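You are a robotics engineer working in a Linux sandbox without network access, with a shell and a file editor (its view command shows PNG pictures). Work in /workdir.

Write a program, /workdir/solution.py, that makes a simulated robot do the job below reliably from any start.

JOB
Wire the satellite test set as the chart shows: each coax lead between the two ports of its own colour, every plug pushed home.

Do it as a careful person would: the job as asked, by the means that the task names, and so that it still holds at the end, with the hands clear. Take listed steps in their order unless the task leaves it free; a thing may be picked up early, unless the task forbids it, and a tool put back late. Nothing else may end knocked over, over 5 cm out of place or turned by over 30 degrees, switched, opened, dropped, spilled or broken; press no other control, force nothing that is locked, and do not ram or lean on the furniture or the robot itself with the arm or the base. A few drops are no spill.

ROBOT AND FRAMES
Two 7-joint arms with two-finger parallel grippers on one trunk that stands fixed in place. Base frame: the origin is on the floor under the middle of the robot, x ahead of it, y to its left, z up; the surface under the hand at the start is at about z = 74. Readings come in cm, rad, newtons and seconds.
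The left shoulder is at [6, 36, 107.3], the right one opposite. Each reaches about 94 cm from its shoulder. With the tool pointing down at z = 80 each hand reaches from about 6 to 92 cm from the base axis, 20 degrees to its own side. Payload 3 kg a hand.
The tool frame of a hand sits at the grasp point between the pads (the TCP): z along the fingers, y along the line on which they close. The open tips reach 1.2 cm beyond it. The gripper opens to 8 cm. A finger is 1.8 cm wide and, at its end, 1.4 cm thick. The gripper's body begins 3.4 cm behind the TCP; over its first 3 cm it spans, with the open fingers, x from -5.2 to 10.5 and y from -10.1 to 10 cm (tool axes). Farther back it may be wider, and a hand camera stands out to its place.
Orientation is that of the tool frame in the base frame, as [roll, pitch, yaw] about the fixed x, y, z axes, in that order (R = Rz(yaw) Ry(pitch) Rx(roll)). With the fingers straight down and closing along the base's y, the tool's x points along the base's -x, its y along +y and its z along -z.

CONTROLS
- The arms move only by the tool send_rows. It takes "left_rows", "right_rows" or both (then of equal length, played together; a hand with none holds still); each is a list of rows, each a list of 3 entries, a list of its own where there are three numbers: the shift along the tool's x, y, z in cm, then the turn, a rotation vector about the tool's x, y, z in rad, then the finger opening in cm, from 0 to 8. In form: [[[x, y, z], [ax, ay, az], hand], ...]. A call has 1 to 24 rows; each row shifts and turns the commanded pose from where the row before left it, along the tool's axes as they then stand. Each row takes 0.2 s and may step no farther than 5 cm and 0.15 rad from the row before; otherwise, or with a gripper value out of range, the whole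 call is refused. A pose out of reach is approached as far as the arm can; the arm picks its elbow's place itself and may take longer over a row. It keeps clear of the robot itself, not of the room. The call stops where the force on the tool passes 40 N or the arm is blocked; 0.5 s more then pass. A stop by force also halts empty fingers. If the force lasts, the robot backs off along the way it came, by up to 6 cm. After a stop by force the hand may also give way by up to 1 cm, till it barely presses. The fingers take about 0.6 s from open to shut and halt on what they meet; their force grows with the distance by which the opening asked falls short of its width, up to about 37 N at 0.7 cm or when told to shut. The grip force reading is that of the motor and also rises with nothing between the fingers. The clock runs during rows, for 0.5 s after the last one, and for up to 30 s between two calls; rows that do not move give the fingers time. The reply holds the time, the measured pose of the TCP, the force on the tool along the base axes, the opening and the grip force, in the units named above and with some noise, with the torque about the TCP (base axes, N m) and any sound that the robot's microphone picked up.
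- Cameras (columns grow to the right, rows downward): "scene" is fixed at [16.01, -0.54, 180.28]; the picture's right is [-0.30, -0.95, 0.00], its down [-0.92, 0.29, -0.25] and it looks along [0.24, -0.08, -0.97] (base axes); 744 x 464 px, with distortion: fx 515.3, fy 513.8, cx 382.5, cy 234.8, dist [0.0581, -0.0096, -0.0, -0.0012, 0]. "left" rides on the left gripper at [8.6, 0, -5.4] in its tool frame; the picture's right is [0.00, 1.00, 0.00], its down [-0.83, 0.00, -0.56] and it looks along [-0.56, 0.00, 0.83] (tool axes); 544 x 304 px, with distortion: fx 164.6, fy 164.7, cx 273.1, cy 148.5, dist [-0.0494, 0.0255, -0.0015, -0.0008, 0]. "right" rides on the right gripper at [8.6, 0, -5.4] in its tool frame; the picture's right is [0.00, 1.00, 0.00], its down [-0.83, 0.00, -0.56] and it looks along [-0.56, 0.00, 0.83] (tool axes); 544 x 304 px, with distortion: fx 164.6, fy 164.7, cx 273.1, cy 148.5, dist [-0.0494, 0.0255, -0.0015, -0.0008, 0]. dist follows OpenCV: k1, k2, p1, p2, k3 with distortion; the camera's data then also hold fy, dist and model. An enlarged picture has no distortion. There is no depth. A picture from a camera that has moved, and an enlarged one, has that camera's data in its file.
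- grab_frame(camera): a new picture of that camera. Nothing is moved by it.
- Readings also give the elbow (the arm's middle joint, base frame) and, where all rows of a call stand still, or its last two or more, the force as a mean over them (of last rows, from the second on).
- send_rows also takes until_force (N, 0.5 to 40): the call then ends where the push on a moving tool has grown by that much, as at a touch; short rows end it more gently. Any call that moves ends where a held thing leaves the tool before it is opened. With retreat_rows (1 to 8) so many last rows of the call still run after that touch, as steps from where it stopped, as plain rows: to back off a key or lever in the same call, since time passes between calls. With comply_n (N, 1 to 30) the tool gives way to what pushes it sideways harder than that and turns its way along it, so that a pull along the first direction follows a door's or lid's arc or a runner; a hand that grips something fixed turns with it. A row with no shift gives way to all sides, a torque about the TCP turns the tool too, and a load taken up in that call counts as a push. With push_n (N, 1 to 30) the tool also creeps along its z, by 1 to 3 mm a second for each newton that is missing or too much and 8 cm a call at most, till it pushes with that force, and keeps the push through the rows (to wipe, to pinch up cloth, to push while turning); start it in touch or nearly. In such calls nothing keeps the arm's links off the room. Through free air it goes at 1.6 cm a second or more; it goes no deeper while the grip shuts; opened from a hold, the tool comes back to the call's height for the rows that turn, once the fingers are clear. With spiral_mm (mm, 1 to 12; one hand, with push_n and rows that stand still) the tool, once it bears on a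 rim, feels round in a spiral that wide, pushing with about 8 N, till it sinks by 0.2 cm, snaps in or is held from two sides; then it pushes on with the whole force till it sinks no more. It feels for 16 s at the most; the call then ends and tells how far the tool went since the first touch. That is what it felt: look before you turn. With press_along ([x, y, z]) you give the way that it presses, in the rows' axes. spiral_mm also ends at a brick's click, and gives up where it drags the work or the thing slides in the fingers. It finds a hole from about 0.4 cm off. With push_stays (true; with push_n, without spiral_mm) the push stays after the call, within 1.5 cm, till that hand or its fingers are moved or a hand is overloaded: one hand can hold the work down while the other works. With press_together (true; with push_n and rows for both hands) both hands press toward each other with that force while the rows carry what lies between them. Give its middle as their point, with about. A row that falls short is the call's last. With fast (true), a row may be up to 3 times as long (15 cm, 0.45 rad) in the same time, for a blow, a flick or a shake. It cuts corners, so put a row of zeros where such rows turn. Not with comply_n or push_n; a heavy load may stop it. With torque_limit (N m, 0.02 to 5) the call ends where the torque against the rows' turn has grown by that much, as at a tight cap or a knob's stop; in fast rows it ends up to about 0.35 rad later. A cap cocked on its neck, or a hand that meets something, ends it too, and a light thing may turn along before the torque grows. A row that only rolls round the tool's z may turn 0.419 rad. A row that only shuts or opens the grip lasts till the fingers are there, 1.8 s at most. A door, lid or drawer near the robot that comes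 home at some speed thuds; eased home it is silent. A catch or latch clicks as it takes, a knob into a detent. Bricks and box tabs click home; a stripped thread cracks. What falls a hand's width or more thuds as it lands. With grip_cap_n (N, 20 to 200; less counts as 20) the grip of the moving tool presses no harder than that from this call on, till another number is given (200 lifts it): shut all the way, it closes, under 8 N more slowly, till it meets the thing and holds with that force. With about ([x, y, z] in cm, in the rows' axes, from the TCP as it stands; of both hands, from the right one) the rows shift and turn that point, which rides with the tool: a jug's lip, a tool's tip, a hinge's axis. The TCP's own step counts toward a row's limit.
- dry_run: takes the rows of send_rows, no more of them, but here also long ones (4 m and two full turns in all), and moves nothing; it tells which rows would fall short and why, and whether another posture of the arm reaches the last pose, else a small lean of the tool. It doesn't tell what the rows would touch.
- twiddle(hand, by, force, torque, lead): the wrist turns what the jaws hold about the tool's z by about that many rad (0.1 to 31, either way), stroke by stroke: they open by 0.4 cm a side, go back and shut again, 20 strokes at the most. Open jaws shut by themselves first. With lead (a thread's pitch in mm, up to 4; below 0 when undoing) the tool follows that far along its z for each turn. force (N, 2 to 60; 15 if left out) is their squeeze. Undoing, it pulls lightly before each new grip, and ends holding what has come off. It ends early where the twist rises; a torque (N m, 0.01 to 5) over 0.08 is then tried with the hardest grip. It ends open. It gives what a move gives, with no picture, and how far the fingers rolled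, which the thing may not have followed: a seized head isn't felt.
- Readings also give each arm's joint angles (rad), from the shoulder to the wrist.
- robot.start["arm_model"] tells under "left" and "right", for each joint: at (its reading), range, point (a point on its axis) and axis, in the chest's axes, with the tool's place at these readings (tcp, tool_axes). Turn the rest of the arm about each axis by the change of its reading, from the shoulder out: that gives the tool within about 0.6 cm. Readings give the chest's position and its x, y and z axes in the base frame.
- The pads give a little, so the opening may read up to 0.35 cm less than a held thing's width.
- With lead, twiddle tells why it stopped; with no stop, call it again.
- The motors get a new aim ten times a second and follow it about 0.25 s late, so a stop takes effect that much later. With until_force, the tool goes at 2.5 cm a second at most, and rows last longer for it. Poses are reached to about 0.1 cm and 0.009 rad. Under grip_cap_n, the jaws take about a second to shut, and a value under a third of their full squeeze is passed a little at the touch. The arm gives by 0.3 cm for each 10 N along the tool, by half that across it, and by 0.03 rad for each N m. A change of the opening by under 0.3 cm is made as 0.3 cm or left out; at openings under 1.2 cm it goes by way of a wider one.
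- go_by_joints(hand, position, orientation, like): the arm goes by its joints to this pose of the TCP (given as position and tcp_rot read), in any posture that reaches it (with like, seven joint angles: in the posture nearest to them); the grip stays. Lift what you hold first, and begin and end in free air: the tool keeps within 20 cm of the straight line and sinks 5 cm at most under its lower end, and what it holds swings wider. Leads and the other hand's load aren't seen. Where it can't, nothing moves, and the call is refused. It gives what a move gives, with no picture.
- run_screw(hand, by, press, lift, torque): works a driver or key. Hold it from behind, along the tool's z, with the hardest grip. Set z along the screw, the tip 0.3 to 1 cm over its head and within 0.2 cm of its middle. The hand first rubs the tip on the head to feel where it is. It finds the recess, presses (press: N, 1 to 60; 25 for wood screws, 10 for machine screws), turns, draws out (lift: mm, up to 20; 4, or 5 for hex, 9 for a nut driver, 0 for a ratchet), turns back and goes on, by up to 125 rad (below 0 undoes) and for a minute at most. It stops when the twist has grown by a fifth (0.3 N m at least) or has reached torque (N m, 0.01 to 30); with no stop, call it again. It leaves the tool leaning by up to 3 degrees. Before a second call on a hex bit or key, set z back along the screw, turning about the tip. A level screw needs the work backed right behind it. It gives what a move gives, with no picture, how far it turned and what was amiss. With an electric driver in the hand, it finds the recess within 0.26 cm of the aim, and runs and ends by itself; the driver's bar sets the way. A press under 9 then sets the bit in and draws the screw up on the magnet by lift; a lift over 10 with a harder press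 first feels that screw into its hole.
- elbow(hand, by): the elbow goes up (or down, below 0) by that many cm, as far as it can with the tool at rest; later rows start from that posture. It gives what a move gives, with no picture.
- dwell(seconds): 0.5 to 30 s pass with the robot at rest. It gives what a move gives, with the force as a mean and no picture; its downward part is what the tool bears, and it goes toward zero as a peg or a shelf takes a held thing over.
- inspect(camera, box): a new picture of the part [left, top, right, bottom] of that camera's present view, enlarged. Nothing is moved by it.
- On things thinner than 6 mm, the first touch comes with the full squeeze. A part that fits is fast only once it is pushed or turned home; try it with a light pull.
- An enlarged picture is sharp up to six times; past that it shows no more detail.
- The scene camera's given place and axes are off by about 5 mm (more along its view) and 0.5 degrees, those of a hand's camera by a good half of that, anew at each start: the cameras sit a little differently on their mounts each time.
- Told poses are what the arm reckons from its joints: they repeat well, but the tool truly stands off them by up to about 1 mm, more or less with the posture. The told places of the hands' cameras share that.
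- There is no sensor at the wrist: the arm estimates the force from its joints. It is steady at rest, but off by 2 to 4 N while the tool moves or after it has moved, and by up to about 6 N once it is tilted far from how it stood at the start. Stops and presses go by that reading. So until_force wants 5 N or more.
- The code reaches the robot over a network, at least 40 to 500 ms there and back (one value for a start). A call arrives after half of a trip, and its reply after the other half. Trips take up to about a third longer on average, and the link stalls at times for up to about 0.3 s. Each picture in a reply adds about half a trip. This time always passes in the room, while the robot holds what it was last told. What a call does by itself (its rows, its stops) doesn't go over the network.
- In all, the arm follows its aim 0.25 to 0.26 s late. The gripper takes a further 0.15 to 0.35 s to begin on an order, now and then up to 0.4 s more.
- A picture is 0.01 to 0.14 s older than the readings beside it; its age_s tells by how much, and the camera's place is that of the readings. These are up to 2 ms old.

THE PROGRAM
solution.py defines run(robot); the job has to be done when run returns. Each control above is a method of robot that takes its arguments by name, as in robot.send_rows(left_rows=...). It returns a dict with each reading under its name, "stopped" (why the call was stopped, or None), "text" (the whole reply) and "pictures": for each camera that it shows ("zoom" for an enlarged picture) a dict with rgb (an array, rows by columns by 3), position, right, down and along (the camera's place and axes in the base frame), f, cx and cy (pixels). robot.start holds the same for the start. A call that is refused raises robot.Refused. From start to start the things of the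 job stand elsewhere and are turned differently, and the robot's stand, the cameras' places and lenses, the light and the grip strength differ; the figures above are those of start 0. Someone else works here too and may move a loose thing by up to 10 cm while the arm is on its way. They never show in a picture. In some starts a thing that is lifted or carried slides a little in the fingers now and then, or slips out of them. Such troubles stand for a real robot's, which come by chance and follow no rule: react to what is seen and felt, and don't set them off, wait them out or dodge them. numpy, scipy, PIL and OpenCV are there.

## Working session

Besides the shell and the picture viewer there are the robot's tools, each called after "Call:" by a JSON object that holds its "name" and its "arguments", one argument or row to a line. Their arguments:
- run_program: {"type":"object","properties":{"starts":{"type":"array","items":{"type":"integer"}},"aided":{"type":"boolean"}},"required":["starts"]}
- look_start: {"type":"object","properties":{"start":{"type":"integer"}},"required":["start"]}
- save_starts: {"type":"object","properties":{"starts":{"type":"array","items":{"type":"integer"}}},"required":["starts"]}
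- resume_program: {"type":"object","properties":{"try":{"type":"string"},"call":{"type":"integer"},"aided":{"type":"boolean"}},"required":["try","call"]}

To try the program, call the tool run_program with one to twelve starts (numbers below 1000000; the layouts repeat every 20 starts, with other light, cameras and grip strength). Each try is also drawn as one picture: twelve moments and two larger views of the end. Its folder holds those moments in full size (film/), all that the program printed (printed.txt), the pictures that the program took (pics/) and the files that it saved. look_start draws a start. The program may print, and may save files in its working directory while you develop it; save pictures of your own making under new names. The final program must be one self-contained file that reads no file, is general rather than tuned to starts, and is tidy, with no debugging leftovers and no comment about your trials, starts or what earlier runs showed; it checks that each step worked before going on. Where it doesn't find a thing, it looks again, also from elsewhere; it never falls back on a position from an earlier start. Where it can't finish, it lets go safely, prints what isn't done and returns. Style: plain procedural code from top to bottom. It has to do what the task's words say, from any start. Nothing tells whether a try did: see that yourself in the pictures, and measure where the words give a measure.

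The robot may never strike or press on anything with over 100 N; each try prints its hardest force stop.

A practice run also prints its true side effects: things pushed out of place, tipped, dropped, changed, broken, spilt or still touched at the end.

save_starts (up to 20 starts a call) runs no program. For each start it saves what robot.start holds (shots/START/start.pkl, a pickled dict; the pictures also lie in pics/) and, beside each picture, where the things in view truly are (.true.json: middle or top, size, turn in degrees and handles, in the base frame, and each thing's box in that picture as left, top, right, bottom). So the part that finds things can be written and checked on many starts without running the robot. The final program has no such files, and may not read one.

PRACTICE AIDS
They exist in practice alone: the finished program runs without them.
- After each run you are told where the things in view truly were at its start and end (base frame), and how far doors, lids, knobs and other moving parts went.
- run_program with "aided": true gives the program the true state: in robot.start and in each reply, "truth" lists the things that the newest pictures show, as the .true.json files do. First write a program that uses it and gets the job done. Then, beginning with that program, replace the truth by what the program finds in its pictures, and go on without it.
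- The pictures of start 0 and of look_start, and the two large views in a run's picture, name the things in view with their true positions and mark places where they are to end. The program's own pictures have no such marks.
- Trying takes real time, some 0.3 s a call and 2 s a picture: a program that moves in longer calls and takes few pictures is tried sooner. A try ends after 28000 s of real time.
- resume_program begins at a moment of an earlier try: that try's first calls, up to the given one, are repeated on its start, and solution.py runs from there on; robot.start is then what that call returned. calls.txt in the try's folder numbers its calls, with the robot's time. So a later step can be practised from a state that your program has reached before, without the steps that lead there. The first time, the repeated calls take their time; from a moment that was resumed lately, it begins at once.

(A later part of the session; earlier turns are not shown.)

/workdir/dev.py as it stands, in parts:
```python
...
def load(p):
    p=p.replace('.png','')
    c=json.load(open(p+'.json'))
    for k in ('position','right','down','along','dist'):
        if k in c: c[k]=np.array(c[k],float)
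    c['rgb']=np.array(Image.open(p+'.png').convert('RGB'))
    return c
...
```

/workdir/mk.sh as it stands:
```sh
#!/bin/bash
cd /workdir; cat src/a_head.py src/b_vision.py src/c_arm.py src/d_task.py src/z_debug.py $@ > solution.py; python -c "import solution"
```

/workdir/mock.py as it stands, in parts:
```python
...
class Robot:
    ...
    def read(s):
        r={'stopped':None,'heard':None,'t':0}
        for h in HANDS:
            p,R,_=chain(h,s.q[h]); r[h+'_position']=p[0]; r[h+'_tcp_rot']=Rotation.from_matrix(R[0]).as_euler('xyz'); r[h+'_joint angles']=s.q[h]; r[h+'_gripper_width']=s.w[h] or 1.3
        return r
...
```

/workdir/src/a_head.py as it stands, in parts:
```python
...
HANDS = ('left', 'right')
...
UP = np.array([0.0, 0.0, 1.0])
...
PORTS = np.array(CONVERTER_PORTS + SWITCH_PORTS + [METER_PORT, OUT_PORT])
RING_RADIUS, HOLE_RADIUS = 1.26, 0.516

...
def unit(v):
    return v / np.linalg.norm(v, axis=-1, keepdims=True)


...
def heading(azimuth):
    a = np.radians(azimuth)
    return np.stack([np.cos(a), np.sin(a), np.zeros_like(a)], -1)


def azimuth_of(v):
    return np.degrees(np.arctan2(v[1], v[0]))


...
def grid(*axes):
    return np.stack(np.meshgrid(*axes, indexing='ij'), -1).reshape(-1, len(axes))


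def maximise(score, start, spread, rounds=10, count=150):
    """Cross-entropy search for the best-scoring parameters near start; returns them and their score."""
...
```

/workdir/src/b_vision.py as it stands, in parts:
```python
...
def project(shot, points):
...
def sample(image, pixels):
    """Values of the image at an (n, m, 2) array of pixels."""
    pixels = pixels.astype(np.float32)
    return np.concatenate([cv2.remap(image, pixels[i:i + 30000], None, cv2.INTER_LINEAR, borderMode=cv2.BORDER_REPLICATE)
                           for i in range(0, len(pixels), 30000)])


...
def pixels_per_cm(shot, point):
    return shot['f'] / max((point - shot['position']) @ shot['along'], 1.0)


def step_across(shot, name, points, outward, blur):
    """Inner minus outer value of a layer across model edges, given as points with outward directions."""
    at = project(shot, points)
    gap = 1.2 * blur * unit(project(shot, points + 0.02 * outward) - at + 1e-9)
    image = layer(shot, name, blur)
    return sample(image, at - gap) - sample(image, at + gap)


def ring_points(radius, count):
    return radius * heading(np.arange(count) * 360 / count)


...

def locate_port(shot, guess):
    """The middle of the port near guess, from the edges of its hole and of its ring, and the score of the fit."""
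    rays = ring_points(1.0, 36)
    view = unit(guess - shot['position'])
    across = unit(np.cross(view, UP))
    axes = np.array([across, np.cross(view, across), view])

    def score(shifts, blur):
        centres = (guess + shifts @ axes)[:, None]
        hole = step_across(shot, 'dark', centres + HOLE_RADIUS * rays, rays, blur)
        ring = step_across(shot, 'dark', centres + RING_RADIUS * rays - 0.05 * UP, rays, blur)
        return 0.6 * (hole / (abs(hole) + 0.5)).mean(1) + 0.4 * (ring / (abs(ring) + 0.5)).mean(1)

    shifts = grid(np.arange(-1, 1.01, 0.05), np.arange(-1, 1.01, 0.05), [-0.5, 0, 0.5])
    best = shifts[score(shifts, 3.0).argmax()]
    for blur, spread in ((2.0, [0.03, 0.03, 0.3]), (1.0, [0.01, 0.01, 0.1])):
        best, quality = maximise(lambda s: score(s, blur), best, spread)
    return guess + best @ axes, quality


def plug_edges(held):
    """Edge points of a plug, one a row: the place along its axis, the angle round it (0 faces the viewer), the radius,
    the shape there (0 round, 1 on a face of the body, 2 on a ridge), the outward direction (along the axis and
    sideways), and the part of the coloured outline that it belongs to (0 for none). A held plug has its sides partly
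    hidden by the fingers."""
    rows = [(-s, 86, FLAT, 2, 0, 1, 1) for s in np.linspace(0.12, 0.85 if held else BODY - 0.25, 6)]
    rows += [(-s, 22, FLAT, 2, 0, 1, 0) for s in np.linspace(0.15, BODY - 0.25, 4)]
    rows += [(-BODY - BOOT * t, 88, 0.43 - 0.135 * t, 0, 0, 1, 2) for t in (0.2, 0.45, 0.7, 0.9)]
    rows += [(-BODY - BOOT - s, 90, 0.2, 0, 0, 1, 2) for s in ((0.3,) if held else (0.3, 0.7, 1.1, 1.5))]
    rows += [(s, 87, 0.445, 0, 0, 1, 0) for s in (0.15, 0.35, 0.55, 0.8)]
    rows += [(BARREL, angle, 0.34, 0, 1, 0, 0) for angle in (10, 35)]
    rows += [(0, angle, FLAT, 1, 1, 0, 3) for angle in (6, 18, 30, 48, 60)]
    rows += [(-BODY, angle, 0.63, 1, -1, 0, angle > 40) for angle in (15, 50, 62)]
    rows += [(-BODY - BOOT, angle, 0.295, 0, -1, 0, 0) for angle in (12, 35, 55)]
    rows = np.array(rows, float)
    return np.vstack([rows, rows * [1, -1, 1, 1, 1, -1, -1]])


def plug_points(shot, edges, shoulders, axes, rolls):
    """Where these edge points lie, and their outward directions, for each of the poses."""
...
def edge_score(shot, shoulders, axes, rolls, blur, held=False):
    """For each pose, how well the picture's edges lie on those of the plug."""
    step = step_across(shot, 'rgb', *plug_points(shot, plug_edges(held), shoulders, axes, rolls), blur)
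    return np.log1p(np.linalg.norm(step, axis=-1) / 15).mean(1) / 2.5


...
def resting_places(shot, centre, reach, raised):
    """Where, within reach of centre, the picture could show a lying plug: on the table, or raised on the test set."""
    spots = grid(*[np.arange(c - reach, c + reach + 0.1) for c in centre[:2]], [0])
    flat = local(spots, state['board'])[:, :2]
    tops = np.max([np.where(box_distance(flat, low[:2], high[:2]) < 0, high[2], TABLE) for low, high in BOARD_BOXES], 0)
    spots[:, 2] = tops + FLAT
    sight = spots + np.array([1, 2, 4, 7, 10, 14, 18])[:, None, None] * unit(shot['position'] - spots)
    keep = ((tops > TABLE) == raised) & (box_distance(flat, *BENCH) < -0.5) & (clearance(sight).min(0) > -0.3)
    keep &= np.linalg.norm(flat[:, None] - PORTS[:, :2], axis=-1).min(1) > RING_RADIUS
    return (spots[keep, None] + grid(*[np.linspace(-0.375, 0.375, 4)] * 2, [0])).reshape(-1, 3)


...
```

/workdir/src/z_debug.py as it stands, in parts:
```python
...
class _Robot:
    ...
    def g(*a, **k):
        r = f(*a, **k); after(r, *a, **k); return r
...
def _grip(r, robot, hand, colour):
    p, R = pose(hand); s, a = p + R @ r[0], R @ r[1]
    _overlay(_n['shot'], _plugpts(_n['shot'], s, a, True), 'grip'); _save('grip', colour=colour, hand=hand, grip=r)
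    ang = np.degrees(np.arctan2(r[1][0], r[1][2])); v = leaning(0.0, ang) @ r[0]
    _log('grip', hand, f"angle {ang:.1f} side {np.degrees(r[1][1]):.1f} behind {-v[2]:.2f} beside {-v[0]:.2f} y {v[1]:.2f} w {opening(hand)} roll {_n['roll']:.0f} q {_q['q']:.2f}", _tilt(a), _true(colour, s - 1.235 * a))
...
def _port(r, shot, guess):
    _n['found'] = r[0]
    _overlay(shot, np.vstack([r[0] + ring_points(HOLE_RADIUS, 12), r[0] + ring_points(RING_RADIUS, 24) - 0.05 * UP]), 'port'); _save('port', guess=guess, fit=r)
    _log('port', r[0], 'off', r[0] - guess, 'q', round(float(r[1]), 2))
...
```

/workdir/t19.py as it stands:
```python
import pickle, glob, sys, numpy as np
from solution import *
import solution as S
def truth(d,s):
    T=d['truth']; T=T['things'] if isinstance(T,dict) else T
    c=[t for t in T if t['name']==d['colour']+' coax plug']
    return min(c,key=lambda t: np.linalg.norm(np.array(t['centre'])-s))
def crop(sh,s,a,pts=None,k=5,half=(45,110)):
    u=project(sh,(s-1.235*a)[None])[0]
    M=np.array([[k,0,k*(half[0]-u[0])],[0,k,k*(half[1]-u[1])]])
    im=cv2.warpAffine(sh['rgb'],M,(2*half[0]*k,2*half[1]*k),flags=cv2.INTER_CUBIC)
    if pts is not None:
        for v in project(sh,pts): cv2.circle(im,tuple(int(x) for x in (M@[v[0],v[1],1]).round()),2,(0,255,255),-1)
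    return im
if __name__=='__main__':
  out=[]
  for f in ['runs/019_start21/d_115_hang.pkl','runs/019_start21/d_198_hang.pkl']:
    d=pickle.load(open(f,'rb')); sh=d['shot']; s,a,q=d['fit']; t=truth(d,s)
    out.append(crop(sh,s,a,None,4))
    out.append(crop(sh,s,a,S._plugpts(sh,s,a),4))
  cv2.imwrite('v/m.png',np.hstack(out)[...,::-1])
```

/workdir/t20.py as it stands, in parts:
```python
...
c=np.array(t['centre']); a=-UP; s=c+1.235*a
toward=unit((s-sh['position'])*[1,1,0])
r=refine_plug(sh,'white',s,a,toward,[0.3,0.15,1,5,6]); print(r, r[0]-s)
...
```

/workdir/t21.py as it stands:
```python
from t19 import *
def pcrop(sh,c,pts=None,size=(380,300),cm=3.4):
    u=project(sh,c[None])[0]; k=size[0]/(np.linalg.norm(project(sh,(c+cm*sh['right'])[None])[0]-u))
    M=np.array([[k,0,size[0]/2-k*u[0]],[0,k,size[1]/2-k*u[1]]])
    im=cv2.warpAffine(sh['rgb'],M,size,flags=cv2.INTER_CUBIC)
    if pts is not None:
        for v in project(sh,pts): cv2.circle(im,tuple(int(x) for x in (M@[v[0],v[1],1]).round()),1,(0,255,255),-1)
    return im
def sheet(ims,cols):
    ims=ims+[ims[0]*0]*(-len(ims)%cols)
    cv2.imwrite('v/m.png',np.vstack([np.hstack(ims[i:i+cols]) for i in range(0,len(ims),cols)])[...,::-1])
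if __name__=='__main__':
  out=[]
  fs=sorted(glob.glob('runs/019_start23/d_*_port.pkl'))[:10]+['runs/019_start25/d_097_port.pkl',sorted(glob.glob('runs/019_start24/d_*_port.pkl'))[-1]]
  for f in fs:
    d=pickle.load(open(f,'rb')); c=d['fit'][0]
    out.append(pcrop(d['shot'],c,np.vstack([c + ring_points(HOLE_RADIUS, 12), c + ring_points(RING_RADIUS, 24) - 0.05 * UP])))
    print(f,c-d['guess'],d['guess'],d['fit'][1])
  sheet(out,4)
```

View /workdir/v/m.png

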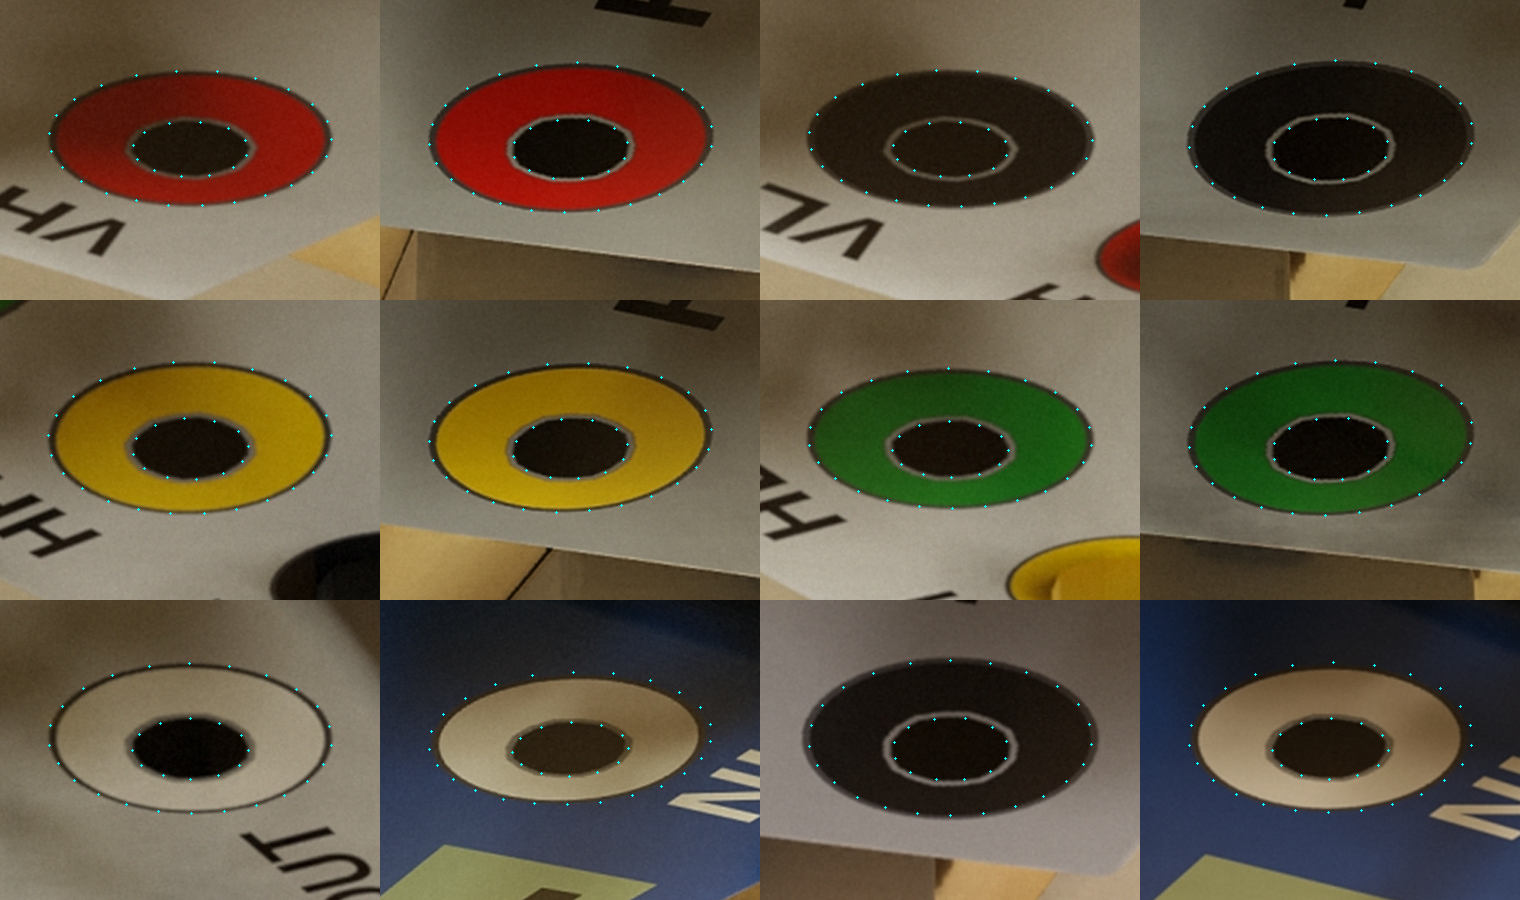

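```bash
cd /workdir && cat > t22.py <<'E'
from t21 import *
import matplotlib; matplotlib.use('Agg'); import matplotlib.pyplot as plt
fs=sorted(glob.glob('runs/019_start23/d_*_port.pkl'))[:10]
fig,ax=plt.subplots(5,2,figsize=(14,9))
for f,a in zip(fs,ax.ravel()):
    d=pickle.load(open(f,'rb')); c=d['fit'][0]; sh=d['shot']
    view=unit(c-sh['position']); across=unit(np.cross(view,UP))
    r=np.arange(0.3,1.5,0.005)
    for sgn in (1,-1):
        dirs=heading(azimuth_of(sgn*across)+np.linspace(-6,6,7))
        P=c+dirs[:,None]*r[None,:,None]-0.05*UP*(r>0.9)[None,:,None]
        v=sample(sh['rgb'].astype(np.float32),project(sh,P)).mean(0)
        for k,col in enumerate('rgb'): a.plot(r,v[:,k],col,lw=0.8,ls='-' if sgn>0 else '--')
    a.set_title(f"{f[-14:]} {pixels_per_cm(sh,c):.0f}",fontsize=8); a.set_xticks(np.arange(0.3,1.5,0.1)); a.grid()
plt.tight_layout(); plt.savefig('v/m.png',dpi=95)
E
python t22.py
```

```text
Traceback (most recent call last):
  File "/workdir/t22.py", line 2, in <module>
    import matplotlib; matplotlib.use('Agg'); import matplotlib.pyplot as plt
    ^^^^^^^^^^^^^^^^^
ModuleNotFoundError: No module named 'matplotlib'
```

View /workdir/v/m.png

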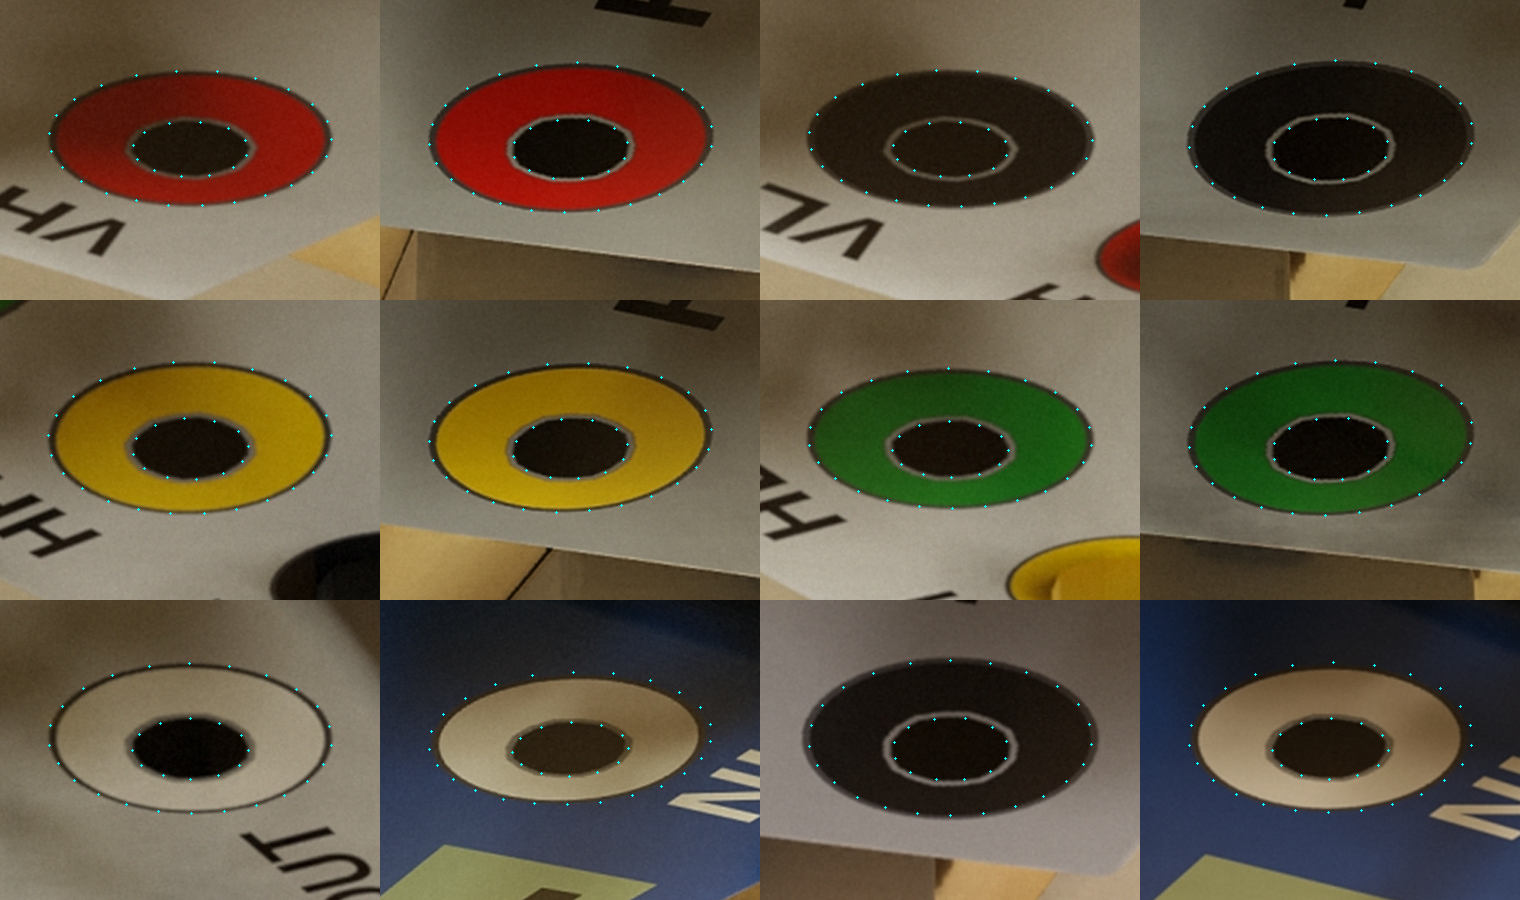

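```bash
cd /workdir && ls runs/*/d_*_port.pkl | wc -l && cat > t22.py <<'E'
from t21 import *
import collections
def fit(shot, guess, start, radii, weights, k=15, blur=0.8):
    rays = ring_points(1.0, 36)
    view = unit(guess - shot['position'])
    across = unit(np.cross(view, UP))
    axes = np.array([across, np.cross(view, across), view])
    pts=np.vstack([r*rays+dz*UP for r,dz in radii]); out=np.vstack([rays]*len(radii)); w=np.repeat(weights,36)/36
    def score(s, blur):
        step=step_across(shot,'rgb',(start+s@axes)[:,None]+pts,out,blur)
        return np.log1p(np.linalg.norm(step,axis=-1)/k)@w
    best=np.zeros(3)
    for b,spread in ((1.5,[0.02,0.02,0.5]),(blur,[0.01,0.01,0.15])):
        best,q=maximise(lambda s: score(s,b),best,spread)
    return start+best@axes,q
D=collections.defaultdict(list)
for f in sorted(glob.glob('runs/01[89]*/d_*_port.pkl')):
    d=pickle.load(open(f,'rb')); hand=min(HANDS,key=lambda h: np.linalg.norm(d['poses'][h][0]-d['guess']))
    if not any(np.allclose(d['guess'],e['guess']) for e in D[f.split('/')[1],hand]): D[f.split('/')[1],hand].append(d)
if __name__=='__main__':
  for name,fn in [('old',lambda d:d['fit']),
    ('4 edges',lambda d:fit(d['shot'],d['guess'],d['fit'][0],[(0.516,0),(0.57,0),(1.205,-0.05),(1.26,-0.05)],[.25]*4)),
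    ('2 outer',lambda d:fit(d['shot'],d['guess'],d['fit'][0],[(0.516,0),(1.205,-0.05),(1.26,-0.05)],[.1,.5,.5])),
    ('k5',lambda d:fit(d['shot'],d['guess'],d['fit'][0],[(0.516,0),(0.57,0),(1.205,-0.05),(1.26,-0.05)],[.25]*4,5)),
    ]:
    print(name)
    for key,L in sorted(D.items()):
        r=[fn(d) for d in L]
        print('  ',key,np.array([x[0][2]-d['guess'][2] for x,d in zip(r,L)]),np.array([x[1] for x in r]))
E
OMP_NUM_THREADS=1 python t22.py
```

```text
73
old
   ('018_start22', 'left') [0.13] [0.59]
   ('018_start22', 'right') [0.11] [0.62]
   ('019_start21', 'left') [-0.03 -0.15 -0.01 -0.08] [0.59 0.66 0.56 0.59]
   ('019_start21', 'right') [0.08 0.08 0.08 0.07] [0.6  0.69 0.67 0.68]
   ('019_start23', 'left') [-0.03 -0.12 -0.   -0.06  0.27] [0.62 0.66 0.6  0.64 0.38]
   ('019_start23', 'right') [0.16 0.06 0.18 0.02 0.12] [0.54 0.57 0.6  0.6  0.62]
   ('019_start24', 'left') [-0.1  -0.45 -0.13 -0.17  0.13] [0.63 0.66 0.57 0.61 0.45]
   ('019_start24', 'right') [0.14 0.03 0.13 0.06 0.14] [0.61 0.63 0.63 0.65 0.66]
   ('019_start25', 'left') [-0.04 -0.29  0.02 -0.06] [0.58 0.64 0.54 0.61]
   ('019_start25', 'right') [0.12 0.02 0.11 0.05] [0.56 0.57 0.64 0.66]
4 edges
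   ('018_start22', 'left') [0.05] [1.72]
   ('018_start22', 'right') [0.09] [1.61]
   ('019_start21', 'left') [-0.05  0.02 -0.07 -0.04] [1.45 1.28 1.41 1.15]
   ('019_start21', 'right') [0.08 0.16 0.06 0.13] [1.5  1.68 1.68 1.55]
   ('019_start23', 'left') [-0.04 -0.03 -0.03 -0.02  0.03] [1.52 1.43 1.52 1.3  1.3 ]
   ('019_start23', 'right') [0.15 0.18 0.15 0.12 0.11] [1.19 1.27 1.47 1.32 1.58]
   ('019_start24', 'left') [-0.11 -0.1  -0.16 -0.13 -0.1 ] [1.62 1.6  1.61 1.43 1.3 ]
   ('019_start24', 'right') [0.12 0.11 0.11 0.11 0.13] [1.46 1.45 1.69 1.47 1.86]
   ('019_start25', 'left') [-0.06  0.02 -0.02  0.01] [1.41 1.49 1.41 1.32]
   ('019_start25', 'right') [0.1  0.11 0.08 0.11] [1.42 1.42 1.72 1.53]
2 outer
   ('018_start22', 'left') [0.03] [1.85]
   ('018_start22', 'right') [0.1] [1.85]
   ('019_start21', 'left') [-0.06 -0.02 -0.05 -0.06] [1.56 1.32 1.61 1.18]
   ('019_start21', 'right') [0.08 0.15 0.05 0.12] [1.66 1.77 1.99 1.63]
   ('019_start23', 'left') [-0.04 -0.05 -0.03 -0.03  0.  ] [1.61 1.43 1.76 1.28 1.44]
   ('019_start23', 'right') [0.15 0.17 0.15 0.11 0.11] [1.41 1.44 1.74 1.47 1.81]
   ('019_start24', 'left') [-0.12 -0.11 -0.16 -0.14 -0.12] [1.73 1.62 1.84 1.46 1.42]
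   ('019_start24', 'right') [0.11 0.1  0.11 0.11 0.12] [1.65 1.55 2.   1.6  2.2 ]
   ('019_start25', 'left') [-0.07  0.01 -0.02 -0.  ] [1.5  1.52 1.58 1.35]
   ('019_start25', 'right') [0.1  0.09 0.08 0.1 ] [1.63 1.54 2.03 1.65]
k5
   ('018_start22', 'left') [0.05] [2.66]
   ('018_start22', 'right') [0.1] [2.56]
   ('019_start21', 'left') [-0.05  0.01 -0.06 -0.03] [2.37 2.16 2.33 1.99]
   ('019_start21', 'right') [0.08 0.16 0.06 0.13] [2.42 2.63 2.64 2.48]
   ('019_start23', 'left') [-0.04 -0.04 -0.03 -0.02  0.02] [2.45 2.34 2.46 2.18 2.16]
   ('019_start23', 'right') [0.15 0.19 0.15 0.12 0.11] [2.04 2.15 2.4  2.21 2.53]
   ('019_start24', 'left') [-0.12 -0.11 -0.16 -0.13 -0.1 ] [2.57 2.54 2.56 2.34 2.16]
   ('019_start24', 'right') [0.12 0.11 0.11 0.11 0.13] [2.38 2.36 2.65 2.39 2.84]
   ('019_start25', 'left') [-0.06  0.02 -0.02  0.01] [2.32 2.41 2.32 2.21]
   ('019_start25', 'right') [0.1  0.12 0.08 0.11] [2.33 2.32 2.69 2.45]
```

```bash
cd /workdir && python - <<'E'
import re
s=open('src/b_vision.py').read()
a=s.index('def locate_port'); b=s.index('def plug_edges')
s=s[:a]+'''def contrast_across(shot, points, outward, blur):
    """How strong the picture's edges are across model edges, whatever their colours: about 0 to 1."""
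    return np.log1p(np.linalg.norm(step_across(shot, 'rgb', points, outward, blur), axis=-1) / 15) / 2.5


def locate_port(shot, guess):
    """The middle of the port near guess, from the circles of its hole, rim and ring, and how clearly the hole shows."""
    rays = ring_points(1.0, 36)
    circles = np.vstack([radius * rays + height * UP for radius, height in PORT_CIRCLES])
    view = unit(guess - shot['position'])
    across = unit(np.cross(view, UP))
    axes = np.array([across, np.cross(view, across), view])

    def hole(shifts, blur):
        step = step_across(shot, 'dark', (guess + shifts @ axes)[:, None] + circles[:len(rays)], rays, blur)
        return (step / (abs(step) + 0.5)).mean(1)

    def edges(shifts, blur):
        return contrast_across(shot, (guess + shifts @ axes)[:, None] + circles, np.tile(rays, (len(PORT_CIRCLES), 1)), blur).mean(1)

    shifts = grid(np.arange(-1, 1.01, 0.05), np.arange(-1, 1.01, 0.05), [-0.5, 0, 0.5])
    best = shifts[(hole(shifts, 3.0) + edges(shifts, 3.0)).argmax()]
    for blur, spread in ((1.5, [0.03, 0.03, 0.5]), (0.8, [0.01, 0.01, 0.15])):
        best, _ = maximise(lambda shifts: edges(shifts, blur), best, spread)
    return guess + best @ axes, hole(best[None], 1.0)[0]


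'''+s[b:]
s=s.replace('''    step = step_across(shot, 'rgb', *plug_points(shot, plug_edges(held), shoulders, axes, rolls), blur)
    return np.log1p(np.linalg.norm(step, axis=-1) / 15).mean(1) / 2.5
''','''    return contrast_across(shot, *plug_points(shot, plug_edges(held), shoulders, axes, rolls), blur).mean(1)
''')
s=s.replace("> RING_RADIUS","> PORT_CIRCLES[-1][0]")
open('src/b_vision.py','w').write(s)
s=open('src/a_head.py').read()
s=s.replace("RING_RADIUS, HOLE_RADIUS = 1.26, 0.516","PORT_CIRCLES = [(0.516, 0), (0.57, 0), (1.205, -0.05), (1.26, -0.05)]      # radius and height: hole, rim, ring, outline")
open('src/a_head.py','w').write(s)
s=open('src/z_debug.py').read()
s=s.replace("HOLE_RADIUS","0.516").replace("RING_RADIUS","1.26")
open('src/z_debug.py','w').write(s)
E
./mk.sh; sed -i 's/HOLE_RADIUS/0.516/;s/RING_RADIUS/1.26/' t21.py
cat > t23.py <<'E'
from t19 import *
import re, time
rows=[]
for run in sorted(glob.glob('runs/019*')):
    for line in open(run+'/log.txt'):
        m=re.match(r'\[(\d+) \d+s\] (\w+) (.*)',line)
        if not m: continue
        n=int(m[1])
        if m[2]=='port': port=f'{run}/d_{n:03d}_port.pkl'
        if m[2]=='grip': grip=f'{run}/d_{n:03d}_grip.pkl'; gl=m[3]
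        if m[2]=='push' and 'HOME' in m[3]:
            lean=float(re.search(r'lean ([\d.]+)',m[3])[1]); aa=np.array(re.search(r'found \[(.*?)\]',m[3])[1].split(),float)
            d=pickle.load(open(port,'rb')); g=pickle.load(open(grip,'rb'))
            t0=time.time(); new,q=locate_port(d['shot'],d['guess']); t0=time.time()-t0
            ways=heading(np.array([lean,lean+90])); home=d['fit'][0]+aa@ways
            rows.append((run,g['hand'],g['colour'],lean,grip,ways@(home-new),new[2]-d['guess'][2],q))
            print(run[-2:],g['hand'],g['colour'],'old',aa,'new',ways@(home-new),'dz %.2f q %.2f t %.2f'%(new[2]-d['guess'][2],q,t0),gl[6:90])
pickle.dump(rows,open('rows.pkl','wb'))
E
OMP_NUM_THREADS=1 python t23.py | sort -s -k1,2
```

```text
Traceback (most recent call last):
  File "/workdir/t23.py", line 14, in <module>
    t0=time.time(); new,q=locate_port(d['shot'],d['guess']); t0=time.time()-t0
                          ~~~~~~~~~~~^^^^^^^^^^^^^^^^^^^^^^
  File "/workdir/solution.py", line 1188, in g
    r = f(*a, **k); after(r, *a, **k); return r
                    ~~~~~^^^^^^^^^^^^
  File "/workdir/solution.py", line 1214, in _port
    _overlay(shot, np.vstack([r[0] + ring_points(0.516, 12), r[0] + ring_points(1.26, 24) - 0.05 * UP]), 'port'); _save('port', guess=guess, fit=r)
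                                                                                                                  ~~~~~^^^^^^^^^^^^^^^^^^^^^^^^^^^^
  File "/workdir/solution.py", line 1192, in _save
    shot = {k: v for k, v in _n['shot'].items() if isinstance(k, str)}
                             ~~^^^^^^^^
KeyError: 'shot'
```

```bash
cd /workdir && rm -f o_*.png d_*.pkl log.txt; cat > mk.sh <<'E'
#!/bin/bash
cd /workdir; cat src/a_head.py src/b_vision.py src/c_arm.py src/d_task.py > clean.py; cat clean.py src/z_debug.py $@ > solution.py; python -c "import solution"
E
./mk.sh; sed -i 's/^from solution import \*/from clean import *\nnp.set_printoptions(precision=2, suppress=True, linewidth=200)/' t19.py; OMP_NUM_THREADS=1 python t23.py | sort -s -k1,2
```

```text
21 left red old [0.16 0.  ] new [ 0.19 -0.  ] dz -0.05 q 0.70 t 0.76 ngle 40.6 side 0.0 behind 1.97 beside 0.76 y -0.11 w 1.3 roll 2 q 0.62 tilt 0.4 az 1
21 left black old [0.33 0.  ] new [ 0.09 -0.  ] dz 0.01 q 0.66 t 1.68 ngle 39.2 side 0.2 behind 1.97 beside 0.69 y -0.14 w 1.3 roll 1 q 0.74 tilt 0.4 az 1
21 left yellow old [0.08 0.03] new [0.17 0.03] dz -0.07 q 0.68 t 1.05 ngle 43.4 side -0.9 behind 2.02 beside 1.05 y -0.08 w 1.35 roll -20 q 0.59 tilt 0.3 
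21 left green old [ 0.21 -0.  ] new [ 0.13 -0.  ] dz -0.04 q 0.66 t 1.93 ngle 41.5 side 0.1 behind 1.99 beside 0.77 y -0.13 w 1.3 roll 2 q 0.60 tilt 1.1 az 1
21 right red old [0.07 0.  ] new [ 0.07 -0.  ] dz 0.08 q 0.66 t 1.65 angle 45.3 side 1.3 behind 1.87 beside 1.07 y -0.07 w 1.35 roll 16 q 0.64 tilt 0.2 a
21 right black old [0.33 0.  ] new [ 0.15 -0.  ] dz 0.16 q 0.69 t 0.74 angle 44.9 side -0.1 behind 1.86 beside 1.14 y -0.06 w 1.27 roll 0 q 0.72 tilt 0.2 a
21 right yellow old [ 0.18 -0.  ] new [0.21 0.  ] dz 0.06 q 0.73 t 0.64 angle 39.2 side -0.3 behind 2.00 beside 0.72 y -0.05 w 1.3 roll 0 q 0.50 tilt 1.0 az
21 right green old [ 0.11 -0.03] new [-0.01 -0.03] dz 0.13 q 0.70 t 2.44 angle 41.5 side -0.4 behind 2.05 beside 0.96 y -0.08 w 1.3 roll -2 q 0.68 tilt 0.6 a
23 left red old [ 0.21 -0.01] new [ 0.23 -0.01] dz -0.04 q 0.72 t 0.66 ngle 41.7 side 0.3 behind 1.91 beside 0.75 y -0.12 w 1.32 roll -1 q 0.61 tilt 0.3 az
23 left black old [0.29 0.  ] new [ 0.16 -0.01] dz -0.03 q 0.69 t 5.67 ngle 41.5 side -0.4 behind 2.01 beside 0.73 y -0.13 w 1.32 roll -1 q 0.74 tilt 0.7 a
23 left yellow old [ 0.19 -0.04] new [ 0.24 -0.04] dz -0.03 q 0.68 t 0.64 ngle 44.0 side -1.1 behind 2.12 beside 0.84 y -0.10 w 1.3 roll -2 q 0.56 tilt 0.6 az
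23 left green old [0.26 0.04] new [0.19 0.04] dz -0.02 q 0.70 t 0.65 ngle 43.4 side -1.0 behind 2.14 beside 0.79 y -0.05 w 1.32 roll -4 q 0.62 tilt 1.3 a
23 right red old [0.18 0.06] new [0.19 0.06] dz 0.15 q 0.58 t 3.49 angle 44.9 side -0.2 behind 1.87 beside 0.64 y -0.05 w 1.36 roll 11 q 0.59 tilt 0.1 
23 right black old [ 0.35 -0.01] new [ 0.11 -0.01] dz 0.18 q 0.52 t 0.95 angle 46.2 side 0.7 behind 2.13 beside 0.78 y -0.15 w 1.3 roll 0 q 0.74 tilt 0.6 az 
23 right yellow old [0.2  0.06] new [0.24 0.06] dz 0.15 q 0.66 t 0.99 angle 42.7 side -1.5 behind 2.47 beside 0.79 y -0.03 w 1.3 roll 0 q 0.52 tilt 0.2 az
23 right green old [0.3  0.01] new [0.1  0.01] dz 0.12 q 0.59 t 3.48 angle 43.4 side -0.0 behind 2.01 beside 0.95 y -0.07 w 1.3 roll -4 q 0.67 tilt 0.4 a
23 right white old [0.24 0.01] new [0.26 0.01] dz 0.11 q 0.69 t 0.75 angle 41.0 side 0.1 behind 2.09 beside 0.82 y -0.13 w 1.3 roll 0 q 0.59 tilt 0.8 az 
24 left red old [0.18 0.02] new [0.19 0.02] dz -0.11 q 0.72 t 0.72 ngle 40.7 side 0.2 behind 2.01 beside 0.68 y 0.01 w 1.3 roll 2 q 0.63 tilt 1.0 az 44
24 left black old [0.24 0.02] new [0.08 0.02] dz -0.10 q 0.69 t 0.96 ngle 44.6 side -0.1 behind 1.89 beside 0.84 y 0.07 w 1.3 roll 2 q 0.75 tilt 2.1 az 1
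24 left yellow old [0.14 0.02] new [0.2  0.02] dz -0.16 q 0.68 t 0.70 ngle 49.3 side -0.4 behind 1.88 beside 1.09 y 0.03 w 1.3 roll 0 q 0.64 tilt 0.2 az -
24 left green old [0.18 0.01] new [0.11 0.01] dz -0.13 q 0.70 t 0.90 ngle 43.1 side -0.3 behind 2.05 beside 0.71 y 0.04 w 1.3 roll 0 q 0.61 tilt 0.1 az -
24 right red old [0.08 0.05] new [0.1  0.05] dz 0.12 q 0.66 t 0.77 angle 44.5 side -0.7 behind 1.95 beside 0.74 y 0.03 w 1.35 roll 12 q 0.64 tilt 0.3 a
24 right black old [0.22 0.02] new [0.05 0.02] dz 0.13 q 0.60 t 0.74 angle 48.2 side 0.2 behind 1.83 beside 0.85 y -0.04 w 1.3 roll 3 q 0.74 tilt 3.5 az 
24 right yellow old [0.15 0.  ] new [0.19 0.  ] dz 0.11 q 0.69 t 0.67 angle 48.7 side -0.1 behind 2.07 beside 0.71 y -0.03 w 1.3 roll 0 q 0.54 tilt 0.3 az
24 right green old [0.24 0.04] new [0.13 0.04] dz 0.11 q 0.66 t 0.63 angle 45.9 side -0.1 behind 2.16 beside 0.96 y -0.01 w 1.3 roll 1 q 0.72 tilt 2.2 az
24 right white old [0.21 0.03] new [0.23 0.03] dz 0.13 q 0.72 t 0.71 angle 41.3 side 0.2 behind 1.85 beside 0.69 y -0.04 w 1.32 roll 0 q 0.55 tilt 0.0 az
25 left red old [0.16 0.02] new [0.19 0.02] dz -0.06 q 0.68 t 0.73 ngle 40.8 side -0.3 behind 2.05 beside 0.75 y 0.09 w 1.3 roll 1 q 0.63 tilt 0.9 az 1
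25 left black old [0.53 0.01] new [0.13 0.  ] dz 0.02 q 0.64 t 1.41 ngle 42.3 side 0.3 behind 2.12 beside 0.82 y 0.03 w 1.3 roll 2 q 0.74 tilt 0.7 az 12
25 left yellow old [ 0.21 -0.05] new [ 0.28 -0.05] dz -0.02 q 0.64 t 0.62 ngle 43.2 side 0.3 behind 2.06 beside 0.90 y -0.07 w 1.3 roll 4 q 0.58 tilt 1.1 az 1
25 left green old [0.29 0.06] new [0.17 0.06] dz 0.01 q 0.65 t 0.80 ngle 41.6 side -0.4 behind 2.15 beside 0.72 y 0.03 w 1.3 roll 1 q 0.61 tilt 0.5 az 7
25 right red old [0.15 0.  ] new [0.17 0.  ] dz 0.10 q 0.61 t 2.02 angle 42.8 side 0.9 behind 2.00 beside 0.83 y -0.06 w 1.35 roll -12 q 0.63 tilt 0.1 
25 right black old [0.26 0.03] new [0.08 0.03] dz 0.12 q 0.54 t 1.23 angle 44.6 side 1.0 behind 2.05 beside 0.75 y -0.05 w 1.3 roll -1 q 0.78 tilt 0.5 az
25 right yellow old [0.15 0.01] new [0.19 0.01] dz 0.08 q 0.70 t 0.64 angle 40.2 side 0.1 behind 1.93 beside 0.91 y -0.06 w 1.31 roll -1 q 0.62 tilt 0.6 a
25 right green old [0.23 0.05] new [0.12 0.05] dz 0.11 q 0.69 t 0.75 angle 42.2 side 1.2 behind 2.16 beside 1.17 y -0.11 w 1.3 roll 0 q 0.70 tilt 0.6 az 
```

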